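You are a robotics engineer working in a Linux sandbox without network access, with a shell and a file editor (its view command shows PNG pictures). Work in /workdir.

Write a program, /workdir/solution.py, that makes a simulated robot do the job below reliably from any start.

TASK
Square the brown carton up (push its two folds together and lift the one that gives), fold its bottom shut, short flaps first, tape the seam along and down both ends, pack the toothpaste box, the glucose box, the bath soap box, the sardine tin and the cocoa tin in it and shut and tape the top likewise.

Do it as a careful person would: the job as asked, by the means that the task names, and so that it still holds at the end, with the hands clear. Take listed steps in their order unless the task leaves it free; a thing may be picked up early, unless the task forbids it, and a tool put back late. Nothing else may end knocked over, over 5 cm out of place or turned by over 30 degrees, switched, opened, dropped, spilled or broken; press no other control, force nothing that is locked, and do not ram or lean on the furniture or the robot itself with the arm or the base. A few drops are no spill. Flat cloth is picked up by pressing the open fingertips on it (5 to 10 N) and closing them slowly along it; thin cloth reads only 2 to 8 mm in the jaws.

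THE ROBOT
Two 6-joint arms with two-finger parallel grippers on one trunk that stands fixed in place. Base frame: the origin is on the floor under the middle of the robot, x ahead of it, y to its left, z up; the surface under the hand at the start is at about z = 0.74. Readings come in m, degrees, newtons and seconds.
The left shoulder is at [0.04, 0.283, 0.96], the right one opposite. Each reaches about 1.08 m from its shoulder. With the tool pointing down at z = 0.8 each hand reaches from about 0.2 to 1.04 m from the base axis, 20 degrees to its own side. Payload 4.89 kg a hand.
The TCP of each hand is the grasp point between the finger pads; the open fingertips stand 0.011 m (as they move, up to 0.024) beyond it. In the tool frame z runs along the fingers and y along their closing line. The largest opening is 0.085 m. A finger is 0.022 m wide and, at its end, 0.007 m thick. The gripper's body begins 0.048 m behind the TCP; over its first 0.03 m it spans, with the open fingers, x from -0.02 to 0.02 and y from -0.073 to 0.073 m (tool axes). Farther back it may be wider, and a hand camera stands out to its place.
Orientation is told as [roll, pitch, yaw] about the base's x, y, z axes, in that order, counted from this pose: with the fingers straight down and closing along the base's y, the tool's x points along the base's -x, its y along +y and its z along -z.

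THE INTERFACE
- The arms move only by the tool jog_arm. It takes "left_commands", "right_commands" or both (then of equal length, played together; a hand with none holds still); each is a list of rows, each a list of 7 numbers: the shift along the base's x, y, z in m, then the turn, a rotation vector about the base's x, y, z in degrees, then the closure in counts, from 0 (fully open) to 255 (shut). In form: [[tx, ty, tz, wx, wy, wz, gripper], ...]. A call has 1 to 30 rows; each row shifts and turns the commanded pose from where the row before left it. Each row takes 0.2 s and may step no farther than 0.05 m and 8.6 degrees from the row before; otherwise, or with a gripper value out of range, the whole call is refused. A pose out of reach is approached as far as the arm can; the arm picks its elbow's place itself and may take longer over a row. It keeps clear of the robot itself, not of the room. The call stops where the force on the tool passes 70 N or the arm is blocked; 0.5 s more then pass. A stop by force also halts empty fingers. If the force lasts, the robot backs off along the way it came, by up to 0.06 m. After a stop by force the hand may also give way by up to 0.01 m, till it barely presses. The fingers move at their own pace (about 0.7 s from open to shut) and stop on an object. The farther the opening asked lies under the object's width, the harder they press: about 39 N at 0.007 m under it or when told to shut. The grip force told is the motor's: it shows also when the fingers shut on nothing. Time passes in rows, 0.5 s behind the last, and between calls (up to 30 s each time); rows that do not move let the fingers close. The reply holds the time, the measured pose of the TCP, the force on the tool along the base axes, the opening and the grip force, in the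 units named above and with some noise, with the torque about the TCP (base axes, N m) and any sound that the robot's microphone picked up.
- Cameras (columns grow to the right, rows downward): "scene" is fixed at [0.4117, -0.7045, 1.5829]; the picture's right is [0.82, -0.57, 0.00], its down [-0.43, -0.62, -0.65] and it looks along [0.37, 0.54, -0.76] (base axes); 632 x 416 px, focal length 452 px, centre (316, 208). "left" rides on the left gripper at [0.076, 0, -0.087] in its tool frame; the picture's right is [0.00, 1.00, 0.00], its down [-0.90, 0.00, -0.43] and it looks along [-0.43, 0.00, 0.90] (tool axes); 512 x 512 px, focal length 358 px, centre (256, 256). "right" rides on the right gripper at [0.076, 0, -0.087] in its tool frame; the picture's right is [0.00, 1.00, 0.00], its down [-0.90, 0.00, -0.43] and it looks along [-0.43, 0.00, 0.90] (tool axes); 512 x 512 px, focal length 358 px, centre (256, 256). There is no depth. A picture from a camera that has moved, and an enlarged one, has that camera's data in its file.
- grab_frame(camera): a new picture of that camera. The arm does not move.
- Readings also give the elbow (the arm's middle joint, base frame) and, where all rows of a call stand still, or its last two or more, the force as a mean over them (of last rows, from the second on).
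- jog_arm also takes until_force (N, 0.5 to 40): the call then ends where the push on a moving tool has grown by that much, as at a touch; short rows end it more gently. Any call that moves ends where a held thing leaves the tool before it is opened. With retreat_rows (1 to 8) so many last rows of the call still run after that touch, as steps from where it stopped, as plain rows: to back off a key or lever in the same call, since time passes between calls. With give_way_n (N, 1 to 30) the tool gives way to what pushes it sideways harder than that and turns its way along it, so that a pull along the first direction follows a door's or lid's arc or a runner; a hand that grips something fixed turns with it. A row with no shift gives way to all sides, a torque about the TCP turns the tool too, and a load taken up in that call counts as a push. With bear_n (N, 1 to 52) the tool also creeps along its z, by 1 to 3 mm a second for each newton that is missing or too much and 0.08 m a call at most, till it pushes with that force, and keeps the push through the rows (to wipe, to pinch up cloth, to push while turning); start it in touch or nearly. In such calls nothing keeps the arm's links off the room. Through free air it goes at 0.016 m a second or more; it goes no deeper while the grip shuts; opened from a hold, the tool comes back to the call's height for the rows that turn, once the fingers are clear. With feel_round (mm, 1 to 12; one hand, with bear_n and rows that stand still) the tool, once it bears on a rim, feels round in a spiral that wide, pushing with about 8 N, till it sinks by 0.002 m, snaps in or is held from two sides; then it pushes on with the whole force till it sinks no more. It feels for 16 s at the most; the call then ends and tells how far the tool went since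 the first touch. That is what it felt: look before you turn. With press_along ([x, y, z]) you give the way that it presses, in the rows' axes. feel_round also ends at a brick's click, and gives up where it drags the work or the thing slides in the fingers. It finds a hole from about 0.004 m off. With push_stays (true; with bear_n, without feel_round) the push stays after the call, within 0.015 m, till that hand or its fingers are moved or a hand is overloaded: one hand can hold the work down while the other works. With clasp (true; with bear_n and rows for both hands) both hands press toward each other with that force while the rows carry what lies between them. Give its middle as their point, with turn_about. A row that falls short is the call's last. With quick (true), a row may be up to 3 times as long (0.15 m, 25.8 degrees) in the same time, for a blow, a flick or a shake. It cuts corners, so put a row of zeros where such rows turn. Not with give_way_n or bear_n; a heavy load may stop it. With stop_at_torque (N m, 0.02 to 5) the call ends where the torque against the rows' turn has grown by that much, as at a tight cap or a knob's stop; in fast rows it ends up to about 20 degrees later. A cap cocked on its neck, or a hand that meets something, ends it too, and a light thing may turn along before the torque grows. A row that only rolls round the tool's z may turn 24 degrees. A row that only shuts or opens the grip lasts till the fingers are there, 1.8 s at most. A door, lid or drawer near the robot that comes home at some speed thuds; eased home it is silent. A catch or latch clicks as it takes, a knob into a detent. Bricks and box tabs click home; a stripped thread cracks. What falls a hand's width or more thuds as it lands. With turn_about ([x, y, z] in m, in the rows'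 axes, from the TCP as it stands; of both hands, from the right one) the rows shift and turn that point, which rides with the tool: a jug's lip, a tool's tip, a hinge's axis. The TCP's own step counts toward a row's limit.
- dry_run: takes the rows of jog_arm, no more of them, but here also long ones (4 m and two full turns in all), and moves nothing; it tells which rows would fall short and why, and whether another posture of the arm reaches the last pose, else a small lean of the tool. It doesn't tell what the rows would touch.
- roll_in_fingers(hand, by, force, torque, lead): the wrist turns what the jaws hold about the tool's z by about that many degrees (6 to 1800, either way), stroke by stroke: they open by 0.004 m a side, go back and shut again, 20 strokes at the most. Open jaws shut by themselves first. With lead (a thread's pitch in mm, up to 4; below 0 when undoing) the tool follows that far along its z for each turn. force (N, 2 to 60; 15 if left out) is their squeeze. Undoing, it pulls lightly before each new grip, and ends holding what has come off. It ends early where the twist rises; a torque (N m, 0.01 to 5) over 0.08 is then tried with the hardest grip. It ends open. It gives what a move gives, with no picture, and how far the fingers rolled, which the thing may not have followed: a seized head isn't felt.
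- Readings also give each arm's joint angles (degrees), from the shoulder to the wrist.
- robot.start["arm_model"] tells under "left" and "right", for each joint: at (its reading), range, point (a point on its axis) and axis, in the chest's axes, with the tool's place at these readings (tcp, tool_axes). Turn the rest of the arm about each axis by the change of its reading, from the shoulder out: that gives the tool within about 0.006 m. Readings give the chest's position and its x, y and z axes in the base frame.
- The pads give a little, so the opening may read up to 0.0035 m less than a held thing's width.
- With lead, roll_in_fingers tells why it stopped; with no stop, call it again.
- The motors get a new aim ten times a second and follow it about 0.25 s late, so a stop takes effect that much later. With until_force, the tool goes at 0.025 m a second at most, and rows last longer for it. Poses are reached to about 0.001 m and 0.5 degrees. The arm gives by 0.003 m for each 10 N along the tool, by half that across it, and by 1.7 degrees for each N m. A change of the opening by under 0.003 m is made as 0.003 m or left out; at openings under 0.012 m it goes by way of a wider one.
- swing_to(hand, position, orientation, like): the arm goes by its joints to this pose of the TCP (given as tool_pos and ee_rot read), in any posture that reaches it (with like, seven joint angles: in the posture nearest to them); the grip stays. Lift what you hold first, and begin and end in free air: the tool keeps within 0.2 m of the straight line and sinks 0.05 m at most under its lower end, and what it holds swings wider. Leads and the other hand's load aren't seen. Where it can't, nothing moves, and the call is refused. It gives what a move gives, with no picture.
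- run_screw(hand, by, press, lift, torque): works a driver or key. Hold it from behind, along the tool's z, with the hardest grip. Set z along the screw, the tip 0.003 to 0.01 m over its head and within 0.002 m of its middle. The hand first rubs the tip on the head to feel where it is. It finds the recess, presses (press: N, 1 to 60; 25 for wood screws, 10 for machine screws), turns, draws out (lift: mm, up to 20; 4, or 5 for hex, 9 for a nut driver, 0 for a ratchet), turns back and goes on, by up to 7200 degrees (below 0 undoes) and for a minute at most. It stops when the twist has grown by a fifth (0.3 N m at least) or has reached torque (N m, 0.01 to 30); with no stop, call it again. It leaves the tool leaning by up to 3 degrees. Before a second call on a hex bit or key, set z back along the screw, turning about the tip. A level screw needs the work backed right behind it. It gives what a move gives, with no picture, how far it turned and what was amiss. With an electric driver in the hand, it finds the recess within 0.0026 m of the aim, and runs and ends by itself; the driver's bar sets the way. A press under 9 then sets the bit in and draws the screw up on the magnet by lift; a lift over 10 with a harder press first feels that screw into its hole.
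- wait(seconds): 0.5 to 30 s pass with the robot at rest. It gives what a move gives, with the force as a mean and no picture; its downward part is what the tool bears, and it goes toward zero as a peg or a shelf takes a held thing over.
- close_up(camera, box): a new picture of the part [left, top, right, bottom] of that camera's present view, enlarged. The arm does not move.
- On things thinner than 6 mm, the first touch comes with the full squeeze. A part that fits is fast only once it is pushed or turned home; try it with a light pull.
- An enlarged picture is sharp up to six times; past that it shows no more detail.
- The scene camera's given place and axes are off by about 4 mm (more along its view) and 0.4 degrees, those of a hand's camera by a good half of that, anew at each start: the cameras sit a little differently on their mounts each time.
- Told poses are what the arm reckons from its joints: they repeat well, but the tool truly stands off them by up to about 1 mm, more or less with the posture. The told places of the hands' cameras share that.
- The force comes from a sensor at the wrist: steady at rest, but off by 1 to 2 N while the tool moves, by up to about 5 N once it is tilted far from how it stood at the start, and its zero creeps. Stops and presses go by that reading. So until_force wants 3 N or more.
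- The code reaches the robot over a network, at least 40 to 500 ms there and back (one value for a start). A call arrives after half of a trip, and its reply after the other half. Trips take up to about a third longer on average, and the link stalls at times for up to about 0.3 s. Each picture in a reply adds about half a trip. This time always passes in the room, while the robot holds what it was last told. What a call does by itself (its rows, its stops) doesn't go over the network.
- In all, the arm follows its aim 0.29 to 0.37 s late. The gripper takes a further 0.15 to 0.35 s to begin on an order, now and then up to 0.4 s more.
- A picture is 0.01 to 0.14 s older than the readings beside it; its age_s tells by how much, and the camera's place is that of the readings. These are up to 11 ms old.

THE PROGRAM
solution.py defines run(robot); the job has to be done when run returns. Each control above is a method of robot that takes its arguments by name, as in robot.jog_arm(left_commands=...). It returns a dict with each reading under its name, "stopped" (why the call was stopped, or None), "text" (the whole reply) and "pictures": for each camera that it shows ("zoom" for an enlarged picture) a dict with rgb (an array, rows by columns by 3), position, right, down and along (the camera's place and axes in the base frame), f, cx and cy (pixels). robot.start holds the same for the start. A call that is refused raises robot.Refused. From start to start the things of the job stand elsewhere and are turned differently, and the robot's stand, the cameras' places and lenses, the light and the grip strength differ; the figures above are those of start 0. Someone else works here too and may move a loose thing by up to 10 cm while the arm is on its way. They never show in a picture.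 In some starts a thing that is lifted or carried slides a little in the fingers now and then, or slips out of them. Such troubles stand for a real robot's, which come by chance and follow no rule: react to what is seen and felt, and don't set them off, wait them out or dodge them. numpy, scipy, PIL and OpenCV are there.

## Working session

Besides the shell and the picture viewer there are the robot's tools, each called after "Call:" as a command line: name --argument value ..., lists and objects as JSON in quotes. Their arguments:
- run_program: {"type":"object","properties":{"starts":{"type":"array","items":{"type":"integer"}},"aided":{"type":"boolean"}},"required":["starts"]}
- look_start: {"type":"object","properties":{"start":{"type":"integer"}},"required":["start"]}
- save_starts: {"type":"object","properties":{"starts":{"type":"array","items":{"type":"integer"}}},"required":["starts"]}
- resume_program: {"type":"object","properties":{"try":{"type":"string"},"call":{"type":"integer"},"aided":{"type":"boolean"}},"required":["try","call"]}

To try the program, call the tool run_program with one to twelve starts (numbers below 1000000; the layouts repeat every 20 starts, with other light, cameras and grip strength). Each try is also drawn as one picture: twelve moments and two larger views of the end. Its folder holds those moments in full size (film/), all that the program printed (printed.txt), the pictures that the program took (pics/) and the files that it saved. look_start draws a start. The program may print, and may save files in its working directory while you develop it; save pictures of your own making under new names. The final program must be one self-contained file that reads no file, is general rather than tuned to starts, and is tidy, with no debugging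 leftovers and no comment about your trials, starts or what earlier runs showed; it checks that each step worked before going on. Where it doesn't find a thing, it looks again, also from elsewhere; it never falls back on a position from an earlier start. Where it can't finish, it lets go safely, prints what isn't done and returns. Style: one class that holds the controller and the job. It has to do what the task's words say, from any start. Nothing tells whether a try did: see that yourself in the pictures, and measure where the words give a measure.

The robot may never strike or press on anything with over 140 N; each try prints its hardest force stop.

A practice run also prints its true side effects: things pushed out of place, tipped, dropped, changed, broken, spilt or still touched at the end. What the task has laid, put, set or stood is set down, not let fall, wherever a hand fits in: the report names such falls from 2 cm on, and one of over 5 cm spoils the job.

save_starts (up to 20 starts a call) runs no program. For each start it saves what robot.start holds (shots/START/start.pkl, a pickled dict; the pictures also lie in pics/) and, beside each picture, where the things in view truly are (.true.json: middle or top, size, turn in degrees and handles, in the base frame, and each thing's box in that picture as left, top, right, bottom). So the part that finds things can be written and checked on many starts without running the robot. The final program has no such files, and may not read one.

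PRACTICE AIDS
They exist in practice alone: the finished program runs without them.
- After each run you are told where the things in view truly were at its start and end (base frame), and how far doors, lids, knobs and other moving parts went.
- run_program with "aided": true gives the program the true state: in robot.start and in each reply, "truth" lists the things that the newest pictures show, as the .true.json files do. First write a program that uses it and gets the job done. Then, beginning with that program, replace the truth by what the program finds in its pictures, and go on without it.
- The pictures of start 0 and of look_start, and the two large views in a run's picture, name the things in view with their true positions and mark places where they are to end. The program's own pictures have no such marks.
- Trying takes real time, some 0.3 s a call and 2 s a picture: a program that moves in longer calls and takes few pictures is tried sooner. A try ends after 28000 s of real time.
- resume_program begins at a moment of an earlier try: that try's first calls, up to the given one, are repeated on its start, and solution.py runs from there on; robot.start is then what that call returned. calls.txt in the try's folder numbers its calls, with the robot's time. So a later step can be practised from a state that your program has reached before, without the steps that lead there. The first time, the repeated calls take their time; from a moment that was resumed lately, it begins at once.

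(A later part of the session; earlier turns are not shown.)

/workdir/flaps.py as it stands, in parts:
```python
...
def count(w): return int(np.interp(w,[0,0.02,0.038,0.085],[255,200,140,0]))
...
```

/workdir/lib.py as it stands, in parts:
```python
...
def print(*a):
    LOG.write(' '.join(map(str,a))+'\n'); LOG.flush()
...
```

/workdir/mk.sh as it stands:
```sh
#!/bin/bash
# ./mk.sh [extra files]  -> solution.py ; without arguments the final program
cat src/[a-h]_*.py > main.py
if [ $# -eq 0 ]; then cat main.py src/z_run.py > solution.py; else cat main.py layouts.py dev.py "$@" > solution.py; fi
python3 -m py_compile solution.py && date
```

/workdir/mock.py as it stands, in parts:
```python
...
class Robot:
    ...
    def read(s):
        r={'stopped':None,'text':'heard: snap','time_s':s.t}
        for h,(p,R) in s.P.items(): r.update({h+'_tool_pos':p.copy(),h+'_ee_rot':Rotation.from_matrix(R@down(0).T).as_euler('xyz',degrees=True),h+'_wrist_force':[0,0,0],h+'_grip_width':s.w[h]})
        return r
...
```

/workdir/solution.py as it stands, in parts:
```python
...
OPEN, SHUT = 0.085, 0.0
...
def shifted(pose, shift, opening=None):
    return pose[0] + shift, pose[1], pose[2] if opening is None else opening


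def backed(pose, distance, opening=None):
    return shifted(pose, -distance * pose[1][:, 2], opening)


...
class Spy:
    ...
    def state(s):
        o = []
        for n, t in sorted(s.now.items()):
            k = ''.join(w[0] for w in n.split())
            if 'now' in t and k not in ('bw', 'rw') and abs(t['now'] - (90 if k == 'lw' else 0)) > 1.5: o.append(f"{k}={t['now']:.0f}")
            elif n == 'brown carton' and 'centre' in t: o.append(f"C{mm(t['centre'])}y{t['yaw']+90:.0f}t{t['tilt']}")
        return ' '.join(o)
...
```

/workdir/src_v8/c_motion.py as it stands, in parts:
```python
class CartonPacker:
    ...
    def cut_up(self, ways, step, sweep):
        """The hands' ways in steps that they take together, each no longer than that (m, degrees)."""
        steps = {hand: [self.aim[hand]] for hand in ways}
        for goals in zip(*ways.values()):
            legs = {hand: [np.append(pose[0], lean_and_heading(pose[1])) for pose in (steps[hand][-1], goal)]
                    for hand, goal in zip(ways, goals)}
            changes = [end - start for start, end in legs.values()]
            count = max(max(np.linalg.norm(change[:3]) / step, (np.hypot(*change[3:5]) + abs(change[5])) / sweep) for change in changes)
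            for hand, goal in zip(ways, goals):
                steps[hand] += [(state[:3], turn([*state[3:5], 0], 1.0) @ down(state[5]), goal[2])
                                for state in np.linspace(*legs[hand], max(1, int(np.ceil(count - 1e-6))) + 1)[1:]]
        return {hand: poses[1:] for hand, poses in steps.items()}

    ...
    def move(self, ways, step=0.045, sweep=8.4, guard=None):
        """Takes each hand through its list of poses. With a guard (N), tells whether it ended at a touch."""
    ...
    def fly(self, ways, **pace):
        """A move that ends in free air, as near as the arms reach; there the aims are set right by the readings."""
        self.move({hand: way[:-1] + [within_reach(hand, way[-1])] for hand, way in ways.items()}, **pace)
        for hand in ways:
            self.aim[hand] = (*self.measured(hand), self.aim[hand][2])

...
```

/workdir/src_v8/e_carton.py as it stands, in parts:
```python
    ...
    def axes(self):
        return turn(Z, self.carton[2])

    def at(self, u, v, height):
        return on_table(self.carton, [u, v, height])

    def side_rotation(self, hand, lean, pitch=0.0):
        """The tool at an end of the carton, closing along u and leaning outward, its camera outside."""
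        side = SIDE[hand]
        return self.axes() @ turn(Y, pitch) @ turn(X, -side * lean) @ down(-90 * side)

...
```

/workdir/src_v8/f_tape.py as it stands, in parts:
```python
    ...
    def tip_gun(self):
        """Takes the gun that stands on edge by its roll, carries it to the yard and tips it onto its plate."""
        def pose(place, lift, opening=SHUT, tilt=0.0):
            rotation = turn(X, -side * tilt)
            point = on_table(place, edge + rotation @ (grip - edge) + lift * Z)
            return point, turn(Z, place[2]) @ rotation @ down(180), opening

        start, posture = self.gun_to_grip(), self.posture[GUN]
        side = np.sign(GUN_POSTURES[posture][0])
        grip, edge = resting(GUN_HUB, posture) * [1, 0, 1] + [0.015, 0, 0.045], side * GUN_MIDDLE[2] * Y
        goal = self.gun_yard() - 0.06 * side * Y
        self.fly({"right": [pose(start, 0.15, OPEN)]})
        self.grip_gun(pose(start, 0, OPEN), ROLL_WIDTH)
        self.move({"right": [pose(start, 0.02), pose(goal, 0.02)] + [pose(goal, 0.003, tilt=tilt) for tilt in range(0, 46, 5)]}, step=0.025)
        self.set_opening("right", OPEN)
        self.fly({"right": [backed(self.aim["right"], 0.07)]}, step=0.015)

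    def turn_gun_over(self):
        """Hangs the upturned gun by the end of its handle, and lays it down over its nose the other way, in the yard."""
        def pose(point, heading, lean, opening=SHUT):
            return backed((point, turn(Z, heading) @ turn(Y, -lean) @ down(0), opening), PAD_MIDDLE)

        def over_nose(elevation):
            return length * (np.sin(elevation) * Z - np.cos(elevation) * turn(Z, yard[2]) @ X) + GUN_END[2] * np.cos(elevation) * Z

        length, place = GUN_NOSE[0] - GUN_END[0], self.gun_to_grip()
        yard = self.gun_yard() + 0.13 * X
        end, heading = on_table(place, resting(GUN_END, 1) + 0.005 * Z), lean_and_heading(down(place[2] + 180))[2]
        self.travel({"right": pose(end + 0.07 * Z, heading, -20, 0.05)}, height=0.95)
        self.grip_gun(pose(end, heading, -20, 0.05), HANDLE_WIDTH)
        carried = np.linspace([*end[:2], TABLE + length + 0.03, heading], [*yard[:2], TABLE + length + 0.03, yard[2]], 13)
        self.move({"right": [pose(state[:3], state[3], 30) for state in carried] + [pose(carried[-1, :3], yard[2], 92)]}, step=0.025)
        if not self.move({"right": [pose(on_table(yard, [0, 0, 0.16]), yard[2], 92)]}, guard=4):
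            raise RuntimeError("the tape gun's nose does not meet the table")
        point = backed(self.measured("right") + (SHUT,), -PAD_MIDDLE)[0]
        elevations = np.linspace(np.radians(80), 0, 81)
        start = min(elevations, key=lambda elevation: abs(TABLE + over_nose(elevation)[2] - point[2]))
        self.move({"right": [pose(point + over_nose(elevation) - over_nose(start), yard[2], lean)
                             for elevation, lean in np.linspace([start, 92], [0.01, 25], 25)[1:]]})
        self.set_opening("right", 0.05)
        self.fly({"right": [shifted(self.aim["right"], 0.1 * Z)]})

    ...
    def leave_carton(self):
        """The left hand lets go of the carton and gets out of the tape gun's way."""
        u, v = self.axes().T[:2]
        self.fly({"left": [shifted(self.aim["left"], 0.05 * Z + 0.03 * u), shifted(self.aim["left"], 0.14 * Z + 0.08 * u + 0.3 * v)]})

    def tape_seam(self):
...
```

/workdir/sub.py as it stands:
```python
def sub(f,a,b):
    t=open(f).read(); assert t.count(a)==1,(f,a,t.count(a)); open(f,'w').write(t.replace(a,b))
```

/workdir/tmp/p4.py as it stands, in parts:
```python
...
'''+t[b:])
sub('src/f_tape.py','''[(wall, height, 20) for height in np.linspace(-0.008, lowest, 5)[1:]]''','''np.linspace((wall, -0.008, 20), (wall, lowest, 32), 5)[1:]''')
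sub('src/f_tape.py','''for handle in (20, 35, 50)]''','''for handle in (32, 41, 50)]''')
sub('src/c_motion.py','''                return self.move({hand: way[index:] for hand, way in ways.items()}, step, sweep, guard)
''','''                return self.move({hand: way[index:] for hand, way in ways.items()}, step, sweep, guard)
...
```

```bash
cd /workdir; cat src/b_vision.py src/d_look.py
```

```text
# Colours as (log R/G, log B/G), in the light that gives the table its listed colour
HUES = {
    "table": [(-0.33, -0.12), (-0.25, -0.11)],
    "white": [(-0.03, 0.0), (0.04, -0.1), (-0.13, 0.05)],
    "card": [(0.19, -0.27), (0.24, -0.36)],
    "tape": [(0.34, -0.6)],
    "orange": [(0.5, -0.9), (0.55, -1.3)],
    "pink": [(0.22, 0.13), (0.45, 0.2), (0.9, 0.45)],
    "red": [(0.8, -0.07)],
    "blue": [(-0.3, 0.16), (-0.7, 0.27), (-1.3, 0.33)],
    "gold": [(0.02, -0.27), (0.1, -0.5)],
    "green": [(-0.3, -0.5)],
}
COLOURS = [*HUES, "dark"]
# What each thing shows: first the colour that gives it away, then its other colours
LOOKS = {
    "sardine tin": ("gold", "blue", "white"),
    "glucose box": ("orange", "white", "tape"),
    "cocoa tin": ("white",),
    "bath soap box": ("pink", "red"),
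    "toothpaste box": ("blue", "white"),
    GUN: ("red",),
    "carton": ("card", "tape"),
}
# Matches from which a thing is taken for certain, and under which it counts as not seen
CERTAIN, UNSEEN = 0.85, 0.55


def colour_map(rgb, shade):
    """The index in COLOURS of every pixel, after balancing the picture on the table.

    Pixels count as dark where the log of their light lies under the table's by more than the shade.
    """
    logs = np.log(cv2.GaussianBlur(rgb.astype(np.float32), (0, 0), 0.7) + 4)
    hue = np.stack([logs[..., 0] - logs[..., 1], logs[..., 2] - logs[..., 1]], -1)
    light = logs.mean(-1)
    table = (np.abs(hue @ [1, 1] + 0.44) < 0.16) & (np.abs(hue @ [1, -1] + 0.18) < 0.4) & (light > 3.7)
    level = 4.6
    if table.mean() > 0.02:
        hue += HUES["table"][0] - np.median(hue[table], axis=0)
        level = np.median(light[table])
    index, samples = zip(*[(i, sample) for i, name in enumerate(HUES) for sample in HUES[name]])
    colours = np.array(index, np.uint8)[cKDTree(samples).query(hue)[1]]
    neutral = np.isin(colours, [COLOURS.index(name) for name in ("white", "gold")])
    colours[(light < level - shade) | (neutral & (light < level - 0.45))] = COLOURS.index("dark")
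    return colours


def read_view(picture, opening, shade=1.1):
    """A hand camera's picture with its colours; the hand's own fingers count as dark."""
    view = dict(picture, colours=colour_map(picture["rgb"], shade), clear=np.ones(picture["rgb"].shape[:2], np.uint8))
    for side in (1, -1):
        finger = [(x, side * (opening / 2 + y), z) for x in (-0.0125, 0.0125)
                  for y, z in ((-0.001, -0.03), (-0.001, tip_length(opening) + 0.001), (0.009, tip_length(opening) + 0.001),
                               (0.016, 0.005), (0.035, -0.035))]
        outline = pixels(dict(view, **CAMERA_IN_TOOL), finger).astype(np.int32)
        cv2.fillConvexPoly(view["clear"], cv2.convexHull(outline), 0)
    view["colours"][view["clear"] == 0] = COLOURS.index("dark")
    return view


def showing(view, *names):
    return np.isin(view["colours"], [COLOURS.index(name) for name in names])


def pixels(view, points):
    """Where points fall in a picture, as (column, row) indices."""
    local = (np.asarray(points) - view["position"]) @ np.column_stack([view["right"], view["down"], view["along"]])
    return view["f"] * local[..., :2] / np.maximum(local[..., 2:], 0.01) + [view["cx"] - 0.5, view["cy"] - 0.5]


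def sample(image, spots, outside=None):
    """Values of an image at (column, row) spots; beyond its border those of the border, or the given value."""
    mode = {"mode": "nearest"} if outside is None else {"cval": outside}
    return ndimage.map_coordinates(image, [spots[..., 1], spots[..., 0]], order=1, output=float, **mode)


def table_grid(height, spacing=0.005):
    x, y = np.meshgrid(np.arange(0.2, 1.25, spacing), np.arange(-1.0, 0.7, spacing), indexing="ij")
    return np.stack([x, y, np.full(x.shape, TABLE + height)], -1)


def block(half_u, half_v, bottom, top):
    return np.array([(u, v, z) for u in (-half_u, half_u) for v in (-half_v, half_v) for z in (bottom, top)])


def appearance(name, posture):
    """A thing's colours, and the convex parts that show them as corner points in its own axes."""
    colours = LOOKS[name]
    if name == GUN:
        handle = block(0.066, 0.0105, 0.016, 0.043) + [-0.0865, -0.0145, 0]
        head = np.vstack([circle(GUN_HUB, ROLL_RADIUS), circle([*GUN_ROLLER[:2], GUN_HUB[2]], ROLLER_RADIUS, 8)])
        more, parts = (((), [circle(GUN_HUB, HUB_RADIUS), handle]),
                       (("white", "gold"), [np.minimum(handle, [-0.045, 1, 1]), GUN_PLATE]),
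                       (("orange", "tape", "card"), [handle, np.vstack([head, head - 0.048 * Z])]))[min(posture, 2)]
        return colours + more, [resting(part, posture) for part in parts]
    length, width, height = GOODS[name][0]
    points = block(length / 2, width / 2, 0, height)
    if name.endswith("tin"):
        radius = width / 2 if name == ROUND else 0.016
        corners = block(length / 2 - radius, width / 2 - radius, 0 if posture else height, height)
        points = np.vstack([circle(corner, radius) for corner in np.unique(corners, axis=0)])
        colours = ("green", *colours) if posture else colours
    return colours, [points[:, [0, 2, 1]] + [0, -height / 2, width / 2] if posture else points]


def carton_shape(stage):
    """The carton's corner points in its own axes; the flaps are a little narrower than their walls."""
    height = HEIGHT[stage]
    if stage == "flat":
        return np.vstack([block(FLAT_U, FLAT_V - 0.006, 0, height), block(0.05, FLAT_V - 0.002, 0, height)])
    if stage.startswith("lying"):
        points = np.vstack([block(FLAT_U - 0.001, HALF_V - 0.006, 0, height), block(FLAT_U - 0.004, HALF_V, 0.006, height - 0.006)])
        return np.minimum(points, [0.05, 1, 1]) if stage == "lying taped" else points
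    return np.vstack([block(HALF_U, HALF_V - 0.006, 0.002, height), block(HALF_U - 0.006, HALF_V, 0.002, height - 0.003)])


def silhouette(view, part):
    corners = pixels(view, part)
    return corners[cv2.convexHull(corners.astype(np.float32), returnPoints=False)[:, 0]]


def own_pixels(view, colours):
    """1 where a picture shows these colours or small print within them, nan where it is dark, else 0."""
    own = showing(view, *colours)
    own |= ndimage.binary_closing(own, np.ones((3, 3)))
    patches = ndimage.label(~own)[0]
    own |= (np.bincount(patches.ravel()) < 600)[patches]
    return np.where(own, 1.0, np.where(showing(view, "dark"), np.nan, 0.0))


def row_sums(own):
    """Running sums along the rows of a score that is 1 on own pixels, 0 on dark ones and -1 on the rest."""
    score = cv2.GaussianBlur(np.nan_to_num(2 * own - 1), (0, 0), 2.0)
    return np.cumsum(score, axis=1) - score / 2


def cover(view, sums, part):
    """The summed score within the silhouette of a convex part."""
    hull = silhouette(view, part)
    top, bottom = np.clip([hull[:, 1].min(), hull[:, 1].max()], 0, len(sums) - 1)
    if bottom - top < 1 or hull[:, 0].max() < 0 or hull[:, 0].min() > sums.shape[1]:
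        return 0.0
    rows = top + (np.arange(160) + 0.5) * (bottom - top) / 160
    hull = np.roll(hull, -hull[:, 1].argmin(), 0)
    lowest = hull[:, 1].argmax()
    chains = hull[:lowest + 1], np.vstack([hull[:1], hull[:lowest - 1:-1]])
    right, left = (np.column_stack([np.interp(rows, chain[:, 1], chain[:, 0]), rows]) for chain in chains)
    return (sample(sums, right) - sample(sums, left)).mean() * (bottom - top)


def match(views, owns, parts):
    """Up to 1: how much of the visible silhouette has own pixels just inside it and none just outside."""
    contrast, length = [], []
    for view, own in zip(views, owns):
        for part in parts:
            hull = silhouette(view, part)
            edges = np.roll(hull, -1, 0) - hull
            spots = hull + edges * np.linspace(0.05, 0.95, 10)[:, None, None]
            sizes = np.maximum(np.linalg.norm(edges, axis=1, keepdims=True), 1e-6)
            distance = np.linalg.norm(part.mean(0) - view["position"])
            band = max(4.0, (0.0035 + 0.016 * np.ptp(part, axis=0).max()) * view["f"] / distance)
            outward = band * edges[:, ::-1] * [1, -1] / sizes
            contrast.append((sample(own, spots - outward, np.nan) - np.nan_to_num(sample(own, spots + outward, np.nan))).ravel())
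            length.append(np.tile(sizes[:, 0] * distance, 10))
    contrast, length = np.concatenate(contrast), np.concatenate(length)
    seen = np.isfinite(contrast)
    return contrast[seen] @ length[seen] / max(length[seen].sum(), 0.5 * length.sum() / len(views))


def fit(views, colours, parts_at, starts, scale):
    """The values that best lay the parts over these colours, and how well they match.

    Each start is a list of guesses, of which the best is refined.
    """
    owns = [own_pixels(view, colours) for view in views]
    sums = [row_sums(own) for own in owns]

    def loss(values):
        return -sum(cover(view, running, part) for part in parts_at(values) for view, running in zip(views, sums))

    found = [(np.zeros(len(scale)), 0.0)]
    for guesses in starts:
        values = min(guesses, key=loss)
        for size in (1.0, 0.3):
            simplex = values + size * np.vstack([np.zeros(len(scale)), np.diag(scale)])
            values = optimize.minimize(loss, values, method="Nelder-Mead",
                                       options={"initial_simplex": simplex, "xatol": 0.1, "fatol": 0.3}).x
        found.append((values, match(views, owns, parts_at(values))))
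        if found[-1][1] > CERTAIN:
            break
    return max(found, key=lambda result: result[1])


def locate(views, colours, parts, size, where, hint=None):
    """Finds a thing where a patch of its first colour, about that wide, shows; gives its place and match."""
    grid = table_grid(parts[0][:, 2].max())
    density = 0.0
    for view in views:
        shown = sample(showing(view, colours[0]), pixels(view, grid), 0) * where(grid)
        density = np.maximum(density, ndimage.gaussian_filter(shown, size / 0.015) - ndimage.gaussian_filter(shown, size / 0.006))
    peaks = (density == ndimage.maximum_filter(density, int(size / 0.005))) & (density > 0.05)
    starts = [[np.array([*(seed - turn(Z, yaw) @ parts[0].mean(0))[:2], yaw]) for yaw in range(-180, 180, 6)]
              for seed in grid[peaks][np.argsort(-density[peaks])][:6]]
    return fit(views, colours, lambda place: [on_table(place, part) for part in parts],
               starts if hint is None else [[hint]] + starts, (0.01, 0.01, 8))


def tape_contrast(view, carton, points):
    """How much yellower the carton is at these points of the seam's plane than to both sides of them."""
    logs = np.log(cv2.GaussianBlur(view["rgb"].astype(np.float32), (0, 0), 1.5) + 4)
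    on, off = ([sample(logs[..., 0] - logs[..., 2], pixels(view, on_table(carton, points + side * u * X))) for side in (1, -1)]
               for u in (0.011, 0.045))
    return np.mean(on, axis=0) - np.mean(off, axis=0)



    # ---------------------------------------------------------------- looking

    def on_the_table(self, grid):
        return (grid[..., 0] > self.near_edge) & (grid[..., 1] < self.left_edge) & (grid[..., 0] < self.near_edge + 0.7)

    def in_the_carton(self, grid):
        local = np.abs((grid - self.at(0, 0, 0)) @ self.axes())
        return (local[..., 0] < HALF_U) & (local[..., 1] < HALF_V)

    def look_over(self, hands, x, height, lean):
        self.travel({hand: (np.array([x, LOOKOUT_Y[hand], height]), turn(Y, lean) @ down(0), OPEN) for hand in hands})
        return [self.picture(hand) for hand in hands]

    def sighting(self, name, views, where, base=0.0):
        """The match, the place and the posture of a thing whose underside is that high."""
        found = []
        for posture in range(len(GUN_POSTURES) if name == GUN else 2):
            colours, parts = appearance(name, posture)
            place, quality = locate(views, colours, [part + base * Z for part in parts], 0.05, where, self.places.get(name))
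            found.append((quality * bool(where(on_table(place, [0, 0, 0]))), place, posture))
            if found[-1][0] > 0.94:
                break
        return max(found, key=lambda result: result[0] - 0.06 * bool(result[2]))

    def note(self, name, sighting):
        if sighting[0] < UNSEEN:
            raise RuntimeError(f"the {name} is not seen")
        _, self.places[name], self.posture[name] = sighting

    def find_thing(self, name, hand):
        self.note(name, self.sighting(name, [self.picture(hand)], self.on_the_table))

    def seek(self, name, hand):
        """Looks for a lost thing from one lookout after another, and for a good in the open carton too."""
        sightings = []
        for lookout in LOOKOUTS:
            sightings.append(self.sighting(name, self.look_over([hand], *lookout), self.on_the_table))
            if sightings[-1][0] > CERTAIN:
                break
        best = max(sightings, key=lambda result: result[0])
        if best[0] < CERTAIN and name in GOODS:
            self.travel({hand: (self.at(0.02, 0.03, 0.28), down(self.carton[2]), OPEN)}, height=1.02)
            views = [self.picture(hand)]
            if max(self.sighting(name, views, self.in_the_carton, FLOOR + base)[0] for base in (0, 0.035)) > max(best[0], 0.5):
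                del self.places[name]
                return
        self.note(name, best)

    def survey(self, lookouts):
        """Finds the table's edges, the flat carton, the tape gun, the goods and whatever else stands there."""
        views = [view for lookout in lookouts for view in self.look_over(SIDE, *lookout)]
        grid = table_grid(0.0)
        free = np.max([sample(showing(view, "table"), pixels(view, grid), 0) for view in views], axis=0) > 0.5
        free = ndimage.binary_opening(free, iterations=2)
        if (free.sum(0) > 30).sum() < 60:
            raise RuntimeError("the table is not seen")
        self.near_edge = grid[np.argmax(free.sum(1) > 60), 0, 0]
        self.left_edge = grid[0, np.flatnonzero(free.sum(0) > 30)[-1], 1]
        if self.see_carton(views, ["flat"]) < UNSEEN:
            raise RuntimeError("the carton is not seen")
        known = [on_table(self.carton, block(FLAT_U, FLAT_V, 0.002, 0.011))]
        for name in (GUN, *GOODS):
            self.note(name, self.sighting(name, views, self.on_the_table))
            rim = footprint(name, self.posture[name]) * [1, 1, 0]
            known.append(on_table(self.places[name], np.vstack([rim, rim + Z * (0.058 if name == GUN else self.size(name)[2])])))
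        for view in views:
            bare = showing(view, "table").astype(np.uint8)
            for points in known:
                cv2.fillConvexPoly(bare, cv2.convexHull(pixels(view, points).astype(np.int32)), 1)
            free |= sample(bare, pixels(view, grid), 0) > 0.5
        right_edge = grid[0, np.argmax(free.sum(0) > 30), 1]
        in_view = np.max([sample(view["clear"], pixels(view, grid), 0) for view in views], axis=0) > 0.5
        taken = ndimage.binary_opening(in_view & ~free & self.on_the_table(grid) & (grid[..., 1] > right_edge), iterations=2)
        self.fixed = grid[taken & ~ndimage.binary_erosion(taken, iterations=2)][:, :2]

    def see_carton(self, views, stages):
        """Notes at which of these stages, the likeliest first, the carton is seen, and where; gives the match."""
        found = [(*locate(views, LOOKS["carton"], [carton_shape(stage)], 0.2, self.on_the_table, self.carton), stage)
                 for stage in stages]
        place, quality, stage = max(found, key=lambda result: result[1] + 0.05 * (result[2] == stages[0]))
        if quality > 0.35:
            self.stage, self.carton = stage, np.array([place[0], place[1], wrap(place[2], 180)])
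        return quality

    def viewpoint(self, hand, out, height):
        return self.at(0, SIDE[hand] * out, height), self.side_rotation(hand, 20), OPEN

    def find_carton(self, *stages):
        """Looks at the carton from both its ends, and again from higher up if in doubt; gives the pictures."""
        height = max(HEIGHT[stage] for stage in stages)
        near = (0.17, 0.2) if stages == ("flat",) else (0.22, height + 0.11)
        for out, over, enough in ((*near, 0.75), (0.22, height + 0.2, 0.35)):
            self.travel({hand: self.viewpoint(hand, out, over) for hand in SIDE}, height=TABLE + max(0.18, height + 0.08))
            views = [self.picture(hand) for hand in SIDE]
            if self.see_carton(views, stages) > enough:
                return views
        raise RuntimeError(f"the carton is not seen {stages[0]}")

    def watch_carton(self, stage, out, height):
        """Finds the carton at that stage with the right hand's camera alone; gives the picture."""
        self.travel({"right": self.viewpoint("right", out, height)}, height=0)
        view = self.picture("right")
        if self.see_carton([view], [stage]) < 0.7:
            raise RuntimeError(f"the carton is not seen with its {stage}")
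        return view

    def flaps_shut(self, view):
        """Whether both long flaps cover the gap between the short ones."""
        gap = [self.at(u, v, self.hinge) for u in (-0.025, -0.012, 0.012, 0.025) for v in np.linspace(-0.025, 0.025, 8)]
        return sample(showing(view, *LOOKS["carton"]), pixels(view, gap)).mean() > 0.9

    def taped(self, views):
        """Whether the pictures from both ends show tape all along the seam and down each end wall."""
        seam = np.array([(0, v, self.hinge) for v in np.linspace(-0.11, 0.11, 12)])
        along = np.max([tape_contrast(view, self.carton, seam) for view in views], axis=0)
        walls = [tape_contrast(view, self.carton, np.array([(0, side * HALF_V, self.hinge - z) for z in (0.012, 0.025, 0.038)]))
                 for view, side in zip(views, SIDE.values())]
        return min(along.min(), np.min(walls)) > 0.12

    def hub_offset(self):
        """How far the hub of the tape roll is from where it belongs in the right hand."""
        origin, gun = self.held_gun()
        disc = origin + circle(GUN_HUB, HUB_RADIUS, 48) @ gun.T
        offset, quality = fit([self.picture("right", shade=2.2)], ("red", "pink"), lambda shift: [disc + gun @ shift],
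                              [[np.zeros(3)]], (0.004, 0.004, 0.004))
        return offset if quality > 0.3 else np.ones(3)
```

```bash
cd /workdir; cat src/e_carton.py
```

```text
    # ---------------------------------------------------------------- squaring and turning the carton

    def axes(self):
        return turn(Z, self.carton[2])

    def at(self, u, v, height):
        return on_table(self.carton, [u, v, height])

    def side_rotation(self, hand, lean, pitch=0.0):
        """The tool at an end of the carton, closing along u and leaning outward, its camera outside."""
        side = SIDE[hand]
        return self.axes() @ turn(Y, pitch) @ turn(X, -side * lean) @ down(-90 * side)

    def slide_flat(self, goal):
        """Draws the flat carton to a place with a fingertip of each hand on it."""
        def tips(place, height):
            return {hand: touching(turn(Z, place[2] - 25 * side) @ turn(Y, -22) @ down(0), SHUT,
                                   on_table(place, [0, 0.13 * side, height]), Z, gap=0) for hand, side in SIDE.items()}

        start = self.carton.copy()
        self.travel(tips(start, 0.05), height=0.9)
        self.move({hand: [pose] for hand, pose in tips(start, 0.017).items()}, step=0.02)
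        gone = self.press({hand: -Z for hand in SIDE}, 6.0, 0.02)
        count = int(apart(start, goal) / 0.015) + 2
        path = [tips(place, 0.017) for place in np.linspace(start, goal, count)[1:]]
        self.move({hand: [shifted(poses[hand], -gone[hand] * Z) for poses in path] for hand in SIDE})
        self.fly({hand: [pose] for hand, pose in tips(goal, 0.06).items()})
        self.carton = np.array(goal, float)

    def square_up(self):
        """Pushes the two folds together, lifts the right one and carries it over, so that the walls stay up."""
        opening, radius = 0.038, 0.17
        u, v = self.axes().T[:2]
        upright = {hand: self.side_rotation(hand, 0) for hand in SIDE}
        beside = {hand: (self.at(0, side * (FLAT_V + 0.019), 0.0245), upright[hand], opening) for hand, side in SIDE.items()}
        self.travel({hand: shifted(pose, 0.05 * Z) for hand, pose in beside.items()}, height=0.9)
        if self.move({hand: [pose] for hand, pose in beside.items()}, guard=6):
            raise RuntimeError("a hand met something beside the folds")
        if not self.move({"right": [shifted(beside["right"], 0.04 * v)]}, step=0.005, guard=6):
            raise RuntimeError("the folds are not between the hands")
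        touch = self.aim["right"]
        rest = self.force("right")
        corner = np.array([-0.011, 0, 0.023])
        left_fold = self.aim["left"][0] + upright["left"] @ corner
        right_fold = touch[0] + upright["right"] @ corner

        def left_pose(angle):
            lean = np.interp(angle, [50, 110], [0, 35])
            rotation = self.side_rotation("left", lean)
            point = left_fold - np.interp(angle, [20, 90], [0, 0.085]) * v + 0.022 * np.sin(np.radians(lean)) * Z
            return point - rotation @ corner, rotation, opening

        def right_pose(angle):
            rotation = self.side_rotation("right", -np.interp(angle, [65, 110], [0, 45]))
            along = np.interp(angle, [10, 14, 18, 26], [0.012, 0.0085, 0.005, 0]) - np.interp(angle, [20, 90], [0, 0.085])
            point = (right_fold + (along + radius * (1 - np.cos(np.radians(angle)))) * v
                     + radius * np.sin(np.radians(angle)) * Z)
            return point - rotation @ (corner - (0.007 + min(0.010, 0.0003 * angle)) * Z), rotation, opening

        def swing(*angles):
            self.move({"left": [left_pose(a) for a in angles], "right": [right_pose(a) for a in angles]})

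        self.move({"right": [shifted(touch, 0.006 * v), shifted(touch, 0.006 * v + 0.015 * Z)]})
        for squeeze in (0.024, 0.031):
            self.move({"right": [shifted(touch, squeeze * v + 0.015 * Z)] * 2}, step=0.004)
            swing(10, 14, 18, 22, 26, 30)
            if (rest - self.force("right")) @ v < 16:
                break
            swing(26, 22, 18, 14, 10)
        else:
            raise RuntimeError("the folds do not give")
        self.stage = "lying"
        swing(35, 40, 50, 60, 70, 80, 90, 100, 110)
        off = self.aim["left"]
        self.fly({"left": [shifted(off, 0.03 * (v + Z)), shifted(off, 0.12 * v + 0.12 * Z)]})
        self.move({"right": [right_pose(a) for a in (115, 120)]})
        rest = self.force("right")
        for angle in range(123, 150, 2):
            self.move({"right": [right_pose(angle)]})
            if np.linalg.norm(self.force("right") - rest) > 5:
                break
        self.reading.update(self.robot.wait(seconds=3))
        self.move({"right": [right_pose(a) for a in range(angle - 5, 75, -8)]})
        self.fly({"right": [shifted(self.aim["right"], -0.05 * v + 0.03 * Z)]})

    def tip_over(self, stage):
        """Clasps the carton by its end walls, tips it a quarter turn away from the robot and sets it down."""
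        def clasp(place, height, pitch, half_gap):
            self.carton = np.array(place, float)
            poses = {}
            for hand, side in SIDE.items():
                rotation = self.side_rotation(hand, 30, pitch)
                poses[hand] = self.at(0, side * half_gap, height) - rotation @ [-0.011, 0, 0.011], rotation, OPEN
            return poses

        def follow(*states, **pace):
            path = [clasp(*state) for state in states]
            self.move({hand: [poses[hand] for poses in path] for hand in SIDE}, **pace)

        start, goal = self.carton.copy(), self.work_place
        low, landing = (WALL_MIDDLE[name.split()[0]] for name in (self.stage, stage))
        high = 0.115 if stage == "top open" else 0.17
        near = clasp(start, low, -45, 0.15)
        self.fly({hand: [shifted(pose, 0.05 * Z + 0.02 * SIDE[hand] * self.axes()[:, 1]), pose] for hand, pose in near.items()})
        rest = {hand: self.force(hand) for hand in SIDE}
        follow((start, low, -45, 0.132), step=0.02)
        for half_gap in np.arange(0.121, 0.110, -0.002):
            follow((start, low, -45, half_gap), step=0.006)
            squeeze = sum(side * (self.force(hand) - rest[hand]) @ self.axes()[:, 1] for hand, side in SIDE.items()) / 2
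            if squeeze > 11:
                break
        else:
            follow((start, low, -45, 0.15))
            raise RuntimeError("the carton is not between the hands")
        count = int(apart(start, goal) / 0.025) + 2
        follow((start, high, -45, half_gap), *[(place, high, -45, half_gap) for place in np.linspace(start, goal, count)[1:]],
               *[(goal, high, pitch, half_gap) for pitch in np.linspace(-39, 45, 15)],
               (goal, landing + 0.008, 45, half_gap), step=0.025)
        follow((goal, landing - 0.008, 45, half_gap), step=0.003, guard=4)
        self.move({hand: [shifted(self.aim[hand], 0.012 * side * self.axes()[:, 1])] for hand, side in SIDE.items()}, step=0.006)
        follow((goal, landing + 0.02, 45, 0.15), (goal, landing + 0.07, 25, 0.18))

    # ---------------------------------------------------------------- folding the flaps

    def on_flap(self, outward, angle, radius, along):
        """A point on the flap whose wall faces outward (carton axes), and the normal there."""
        outward = np.asarray(outward, float)
        short = abs(outward[1]) > 0
        sine, cosine = np.sin(np.radians(angle)), np.cos(np.radians(angle))
        point = (outward * (HALF_V if short else HALF_U) + (self.hinge - 0.004 * short) * Z
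                 + radius * (cosine * Z - sine * outward) + along * (X if short else Y))
        return on_table(self.carton, point), self.axes() @ (cosine * outward + sine * Z)

    def short_flap_pose(self, hand, angle, gap=0.002):
        return touching(self.side_rotation(hand, 42), 0.05, *self.on_flap(SIDE[hand] * Y, angle, 0.044, 0), gap=gap)

    def holder_pose(self, angle):
        """The right hand spread along the seam: one finger on the right flap, the other over the left flap."""
        return touching(self.axes() @ turn(Y, 12) @ down(0), OPEN, *self.on_flap(-Y, angle, 0.076, -0.036), finger=-1)

    def pinch_pose(self, hand, angle, opening):
        """The left hand at the left end of the far flap, or the right hand at the right end of the near one."""
        side = SIDE[hand]
        return self.on_flap(side * X, angle, 0.068, side * 0.113)[0], self.side_rotation(hand, 58, -side * angle), opening

    def straddle_pose(self, angle, gap=0.002):
        """The left hand at the left end of the seam, with a fingertip for each long flap.

        While it pushes the far flap alone it works toward that hinge, so that the carton does not slide.
        """
        u = self.axes()[:, 0]
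        point, normal = self.on_flap(X, angle, np.interp(angle, [22, 68, 90], [0.065, 0.062, 0.068]), 0.1)
        point += gap * normal
        opening = min(0.06, 2 * (point - self.at(0, 0, 0)) @ u)
        return touching(self.side_rotation("left", 42), opening, point - opening / 2 * u, Z, gap=0)

    def pinch_flap(self, hand):
        self.set_opening(hand, SHUT)
        if hand not in self.creased and not 0.0015 < self.width(hand) < 0.008:
            raise RuntimeError("a long flap is not in the fingers")
        self.creased.add(hand)

    def fold_three_flaps(self):
        """Folds both short flaps, then the far long flap over them; the left hand keeps hold of that one."""
        v = self.axes()[:, 1]
        self.fly({hand: [self.short_flap_pose(hand, 0, 0.03)] for hand in SIDE})
        self.move({hand: [self.short_flap_pose(hand, a) for a in (0, 10, 20, 32, 45, 58, 71, 84, 97)] for hand in SIDE})
        self.move({"right": [self.short_flap_pose("right", 75), self.short_flap_pose("right", 50),
                             shifted(self.short_flap_pose("right", 50), 0.08 * Z - 0.02 * v),
                             shifted(self.holder_pose(50), 0.07 * Z), self.holder_pose(45)]})
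        self.move({"right": [self.holder_pose(a) for a in (56, 68, 79, 90)]})

        ready = self.pinch_pose("left", 0, 0.04)
        self.move({"left": [shifted(self.aim["left"], 0.06 * v + 0.04 * Z), backed(ready, 0.06), ready]})
        self.pinch_flap("left")
        self.move({"left": [self.pinch_pose("left", a, SHUT) for a in range(0, 57, 7)]})
        self.move({"right": [shifted(self.holder_pose(90), 0.03 * Z)]}, step=0.015)
        self.move({"left": [self.pinch_pose("left", a, SHUT) for a in (61, 55, 48, 42, 36)]})
        self.move({"right": [shifted(self.holder_pose(90), 0.125 * Z)]})

    def fold_flaps(self):
        """Folds all four flaps, or those that have sprung back, and leaves the left hand holding them down."""
        first_time = not self.creased
        if first_time:
            self.fold_three_flaps()
        angle = SPRUNG_BACK if "right" in self.creased else 0.0
        ready = self.pinch_pose("right", angle, 0.04)
        self.move({"right": [shifted(backed(ready, 0.08), 0.02 * Z), ready]})
        self.pinch_flap("right")
        self.move({"right": [self.pinch_pose("right", a, SHUT) for a in np.linspace(angle, 68, 11)]})

        loose, ready = self.pinch_pose("left", 34, 0.03), self.straddle_pose(22, 0.008)
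        if first_time:
            self.move({"left": [loose]})
        self.move({"left": [backed(loose, 0.06), shifted(ready, 0.07 * self.axes()[:, 1]), ready]})
        self.move({"left": [self.straddle_pose(a) for a in (30, 40, 50, 60, 68)]})
        loose = self.pinch_pose("right", 64, 0.02)
        self.move({"right": [loose]})
        self.fly({"right": [backed(loose, 0.04), (self.at(-0.03, -0.19, self.hinge + 0.11), self.side_rotation("right", 30), OPEN)]})
        self.move({"left": [self.straddle_pose(a) for a in (76, 83, 90)]})
        self.move({"left": [self.straddle_pose(90, -0.007)]}, step=0.004)
```

```bash
cd /workdir; grep -H "  thing .* in$" runs/0[2-4]*/log.txt | cut -c1-150; echo; grep -H "left hand): the held thing left" runs/0[2-4]*/log.txt | grep -v MISHAP | grep -E "put_in|lower_good|take_good|move_good|put_back" | sed -E 's/ F\([^)]*\)//; s/STOP row ([0-9]+).*(## heard: [a-z]+)?/r\1/' | cut -c1-110
```

```text
runs/023_start21/log.txt:   thing glucose box [  0.8837   0.1316 -82.4191] SIDE q0.00 (-12,-8,3) in
runs/023_start21/log.txt:   thing glucose box [0. 0. 0.] SIDE q0.00 (-896,-140,85) in
runs/042_start90/log.txt:   thing glucose box [0. 0. 0.]  q0.00 (-492,-323,-81) in
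runs/042_start90/log.txt:   thing glucose box [0. 0. 0.]  q0.00 (-492,-323,-81) in
runs/045_start106/log.txt:   thing glucose box [0. 0. 0.]  q0.00 (-818,-224,20) in
runs/045_start106/log.txt:   thing glucose box [0. 0. 0.]  q0.00 (-818,-224,20) in

runs/023_start23/log.txt:220 [390] take_good:1060 L(581,99,828) w46 r4
runs/026_start23/log.txt:226 [414] take_good:1082 L(769,-31,840) w25 r4
runs/026_start23/log.txt:267 [503] put_in:1141 L(675,-9,988) w0 r4
runs/028_start50/log.txt:242 [476] put_in:1143 L(423,49,842) w15 r1
runs/031_start41/log.txt:239 [479] take_good:1125 L(724,209,828) w46 r4
runs/031_start60/log.txt:12 [21] take_good:1125 L(755,23,828) w36 r4
runs/031_start60/log.txt:234 [420] take_good:1125 L(605,147,828) w35 r4
runs/031_start60/log.txt:245 [438] take_good:1125 L(605,146,828) w37 r4
runs/031_start62/log.txt:211 [419] put_in:1183 L(672,85,828) w22 r5
runs/031_start64/log.txt:213 [386] put_in:1183 L(561,80,988) w29 r8
runs/036_start74/log.txt:181 [386] take_good:1158 L(565,108,828) w30 r4
runs/036_start77/log.txt:172 [367] take_good:1158 L(749,74,828) w29 r4
runs/036_start78/log.txt:262 [467] put_in:1216 L(725,99,828) w12 r5
runs/040_start81/log.txt:239 [449] take_good:1172 L(725,207,828) w45 r4
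runs/042_start98/log.txt:13 [26] move_good:1237 L(620,200,814) w43 r9
runs/045_start100/log.txt:22 [52] take_good:1236 L(582,-65,842) w37 r4
runs/045_start104/log.txt:198 [352] put_in:1320 L(598,-35,988) w0 r6
runs/045_start106/log.txt:195 [358] put_in:1313 L(817,224,987) w33 r6
runs/045_start107/log.txt:193 [390] take_good:1236 L(570,60,828) w40 r4
runs/045_start107/log.txt:263 [558] take_good:1236 L(467,74,842) w43 r4
runs/045_start110/log.txt:194 [358] put_in:1313 L(504,226,828) w25 r1
runs/047_start115/log.txt:303 [617] put_in:1319 L(655,100,852) w0 r6
runs/047_start116/log.txt:166 [325] put_in:1326 L(714,34,988) w29 r4
runs/047_start116/log.txt:206 [426] take_good:1242 L(481,361,827) w0 r4
runs/047_start118/log.txt:251 [503] take_good:1242 L(820,38,828) w0 r4
```

```bash
cd /workdir; ./mk.sh; python3 -m pyflakes solution.py 2>&1 | head; wc -l solution.py; awk '{ if (length($0) > 132) print FILENAME": "FNR": "length($0) }' solution.py; grep -n -i -E "truth|open\(|pickle|trial|start [0-9]|debug" solution.py; grep -n "#" solution.py | grep -v -- "----" | cut -c1-170; tail -8 solution.py
```

```text
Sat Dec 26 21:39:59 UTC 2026
python3.13: No module named pyflakes
1520 solution.py
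solution.py: 454: 136
solution.py: 857: 133
solution.py: 948: 140
solution.py: 966: 133
solution.py: 1065: 134
18:# Robot
27:# Where a hand looks over the table from: x, height and lean
33:# Carton: half sizes between the middles of the walls, and heights over the table
44:# Goods in packing order: size, u of the middle in the carton, and the v to try in turn
54:# Heights of a good's underside while it is carried
57:# Tape gun lying on its side: x runs from the handle to the roller, z up from the table
66:# How the gun can rest, as roll, pitch and height of its middle: on its plate, upturned, and three ways on edge
71:# The gun is carried nose down by this angle, so that its weight twists it less in the fingers
201:# Colours as (log R/G, log B/G), in the light that gives the table its listed colour
215:# What each thing shows: first the colour that gives it away, then its other colours
225:# Matches from which a thing is taken for certain, and under which it counts as not seen
        except (RuntimeError, self.robot.Refused) as reason:
            print(f"Giving up: {reason}. Not done: {', '.join(step[0] for step in steps)}.")
            with contextlib.suppress(RuntimeError, self.robot.Refused):
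                self.let_go(tuple(SIDE))
        with contextlib.suppress(RuntimeError, self.robot.Refused):
            self.park(*SIDE)
def run(robot):
    CartonPacker(robot).run()
```

```bash
cd /workdir; cat > tmp/ed.py <<'E'
import sys; sys.path.insert(0,'.')
from sub import sub
sub('src/c_motion.py','''            count = max(max(np.linalg.norm(change[:3]) / step, (np.hypot(*change[3:5]) + abs(change[5])) / sweep) for change in changes)
''','''            count = max(max(np.linalg.norm(change[:3]) / step, (np.hypot(*change[3:5]) + abs(change[5])) / sweep)
                        for change in changes)
''')
sub('src/e_carton.py','''        self.fly({"right": [backed(loose, 0.04), (self.at(-0.03, -0.19, self.hinge + 0.11), self.side_rotation("right", 30), OPEN)]})
''','''        clear = self.at(-0.03, -0.19, self.hinge + 0.11), self.side_rotation("right", 30), OPEN
        self.fly({"right": [backed(loose, 0.04), clear]})
''')
sub('src/f_tape.py','''        self.move({"right": [pose(start, 0.02), pose(goal, 0.02)] + [pose(goal, 0.003, tilt=tilt) for tilt in range(0, 46, 5)]}, step=0.025)
''','''        tipping = [pose(goal, 0.003, tilt=tilt) for tilt in range(0, 46, 5)]
        self.move({"right": [pose(start, 0.02), pose(goal, 0.02), *tipping]}, step=0.025)
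''')
sub('src/f_tape.py','''        self.move({"right": [pose(state[:3], state[3], 30) for state in carried] + [pose(carried[-1, :3], yard[2], 92)]}, step=0.025)
''','''        way = [pose(state[:3], state[3], 30) for state in carried]
        self.move({"right": [*way, pose(carried[-1, :3], yard[2], 92)]}, step=0.025)
''')
sub('src/f_tape.py','''        self.fly({"left": [shifted(self.aim["left"], 0.05 * Z + 0.03 * u), shifted(self.aim["left"], 0.14 * Z + 0.08 * u + 0.3 * v)]})
''','''        self.fly({"left": [shifted(self.aim["left"], shift) for shift in (0.05 * Z + 0.03 * u, 0.14 * Z + 0.08 * u + 0.3 * v)]})
''')
s=open('src/z_run.py').read()
if not s.startswith('\n'): open('src/z_run.py','w').write('\n\n'+s)
E
python3 tmp/ed.py; ./mk.sh; awk '{ if (length($0) > 132) print FILENAME": "FNR": "length($0) }' solution.py; python3 - <<'E'
import ast,re,collections
src=open('/workdir/solution.py').read(); t=ast.parse(src)
names=collections.Counter(re.findall(r'[A-Za-z_]\w*',src))
for n in ast.walk(t):
    if isinstance(n,(ast.FunctionDef,ast.ClassDef)) and names[n.name]<2: print('unused def',n.name)
    if isinstance(n,ast.Name) and isinstance(n.ctx,ast.Store) and names[n.id]<2: print('unused name',n.id,n.lineno)
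    if isinstance(n,ast.FunctionDef):
        st={m.id for m in ast.walk(n) if isinstance(m,ast.Name) and isinstance(m.ctx,ast.Store)}|{a.arg for a in n.args.args}
        ld={m.id for m in ast.walk(n) if isinstance(m,ast.Name) and isinstance(m.ctx,ast.Load)}
        if st-ld-{'_','self'}: print(n.name,st-ld)
print(re.findall(r'\n\n\n\n',src).__len__(),[src[:m.start()].count('\n') for m in re.finditer(r'\n\n\n    ',src)], [src[:m.start()].count('\n') for m in re.finditer(r'[^\n]\n\n?(def|class) ',src)])
E
(OMP_NUM_THREADS=1 timeout 500 python3 mock.py 0 2 | grep -v "^The carton") 2>&1 | cut -c1-200 | tail; OMP_NUM_THREADS=1 timeout 300 python3 tmp/n3.py 2 2>&1 | tail -5
```

```text
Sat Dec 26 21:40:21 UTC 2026
unused def __init__
square_up {'u'}
0 [] []
0 t=661 calls=276 edge 0.51 work [ 0.645 -0.15 ] bath[0.03 0.04] coco[0.145 0.23 ] flat[-0.04   0.04   4.288] sard-drag[-0.106  0.075] lifts 8 23 2 6 0
2 t=638 calls=272 edge 0.36 work [ 0.56 -0.23] coco[-0.005  0.083] bath[0.037 0.208] gluc[0.032 0.045] lifts 2 4 3 18 3
bottom shut grip_gun:931 R gun 2 8@0 8@2
bottom shut grip_gun:933 R gun 2 2@0 2@2
top shut grip_gun:931 R gun 2 8@0 8@2
top shut grip_gun:933 R gun 2 2@0 2@2
top shut return_gun:1029 R reach 1 3@0
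40 drawn 17 bad 2
0 bottom P0 [ 1.1  -0.62 46.54] ('draw',) the right hand has no room to draw a thing along {}
8 top P1 [  1.06  -0.69 -93.56] ('draw',) the right hand has no room to draw a thing along {}
```

```bash
cd /workdir; python3 - <<'E'
from sub import sub
sub('src/e_carton.py','''        opening, radius = 0.038, 0.17
        u, v = self.axes().T[:2]
''','''        opening, radius = 0.038, 0.17
        v = self.axes()[:, 1]
''')
E
./mk.sh; (OMP_NUM_THREADS=1 timeout 500 python3 mock.py 3) 2>&1 | cut -c1-120 | head -3; md5sum solution.py; cp solution.py final_v1.py; cp -r src src_v9
```

```text
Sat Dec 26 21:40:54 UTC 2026
3 t=624 calls=268 edge 0.36 work [ 0.575 -0.21 ] gluc[0.048 0.077] bath[-0.07   0.063] flat[-0.06  0.06  0.  ] lifts 0 2
bottom shut grip_gun:931 R gun 1 8@3
bottom shut grip_gun:933 R gun 1 2@3
9942eaef55e2cb95529e8e0065e39ed7  solution.py
```

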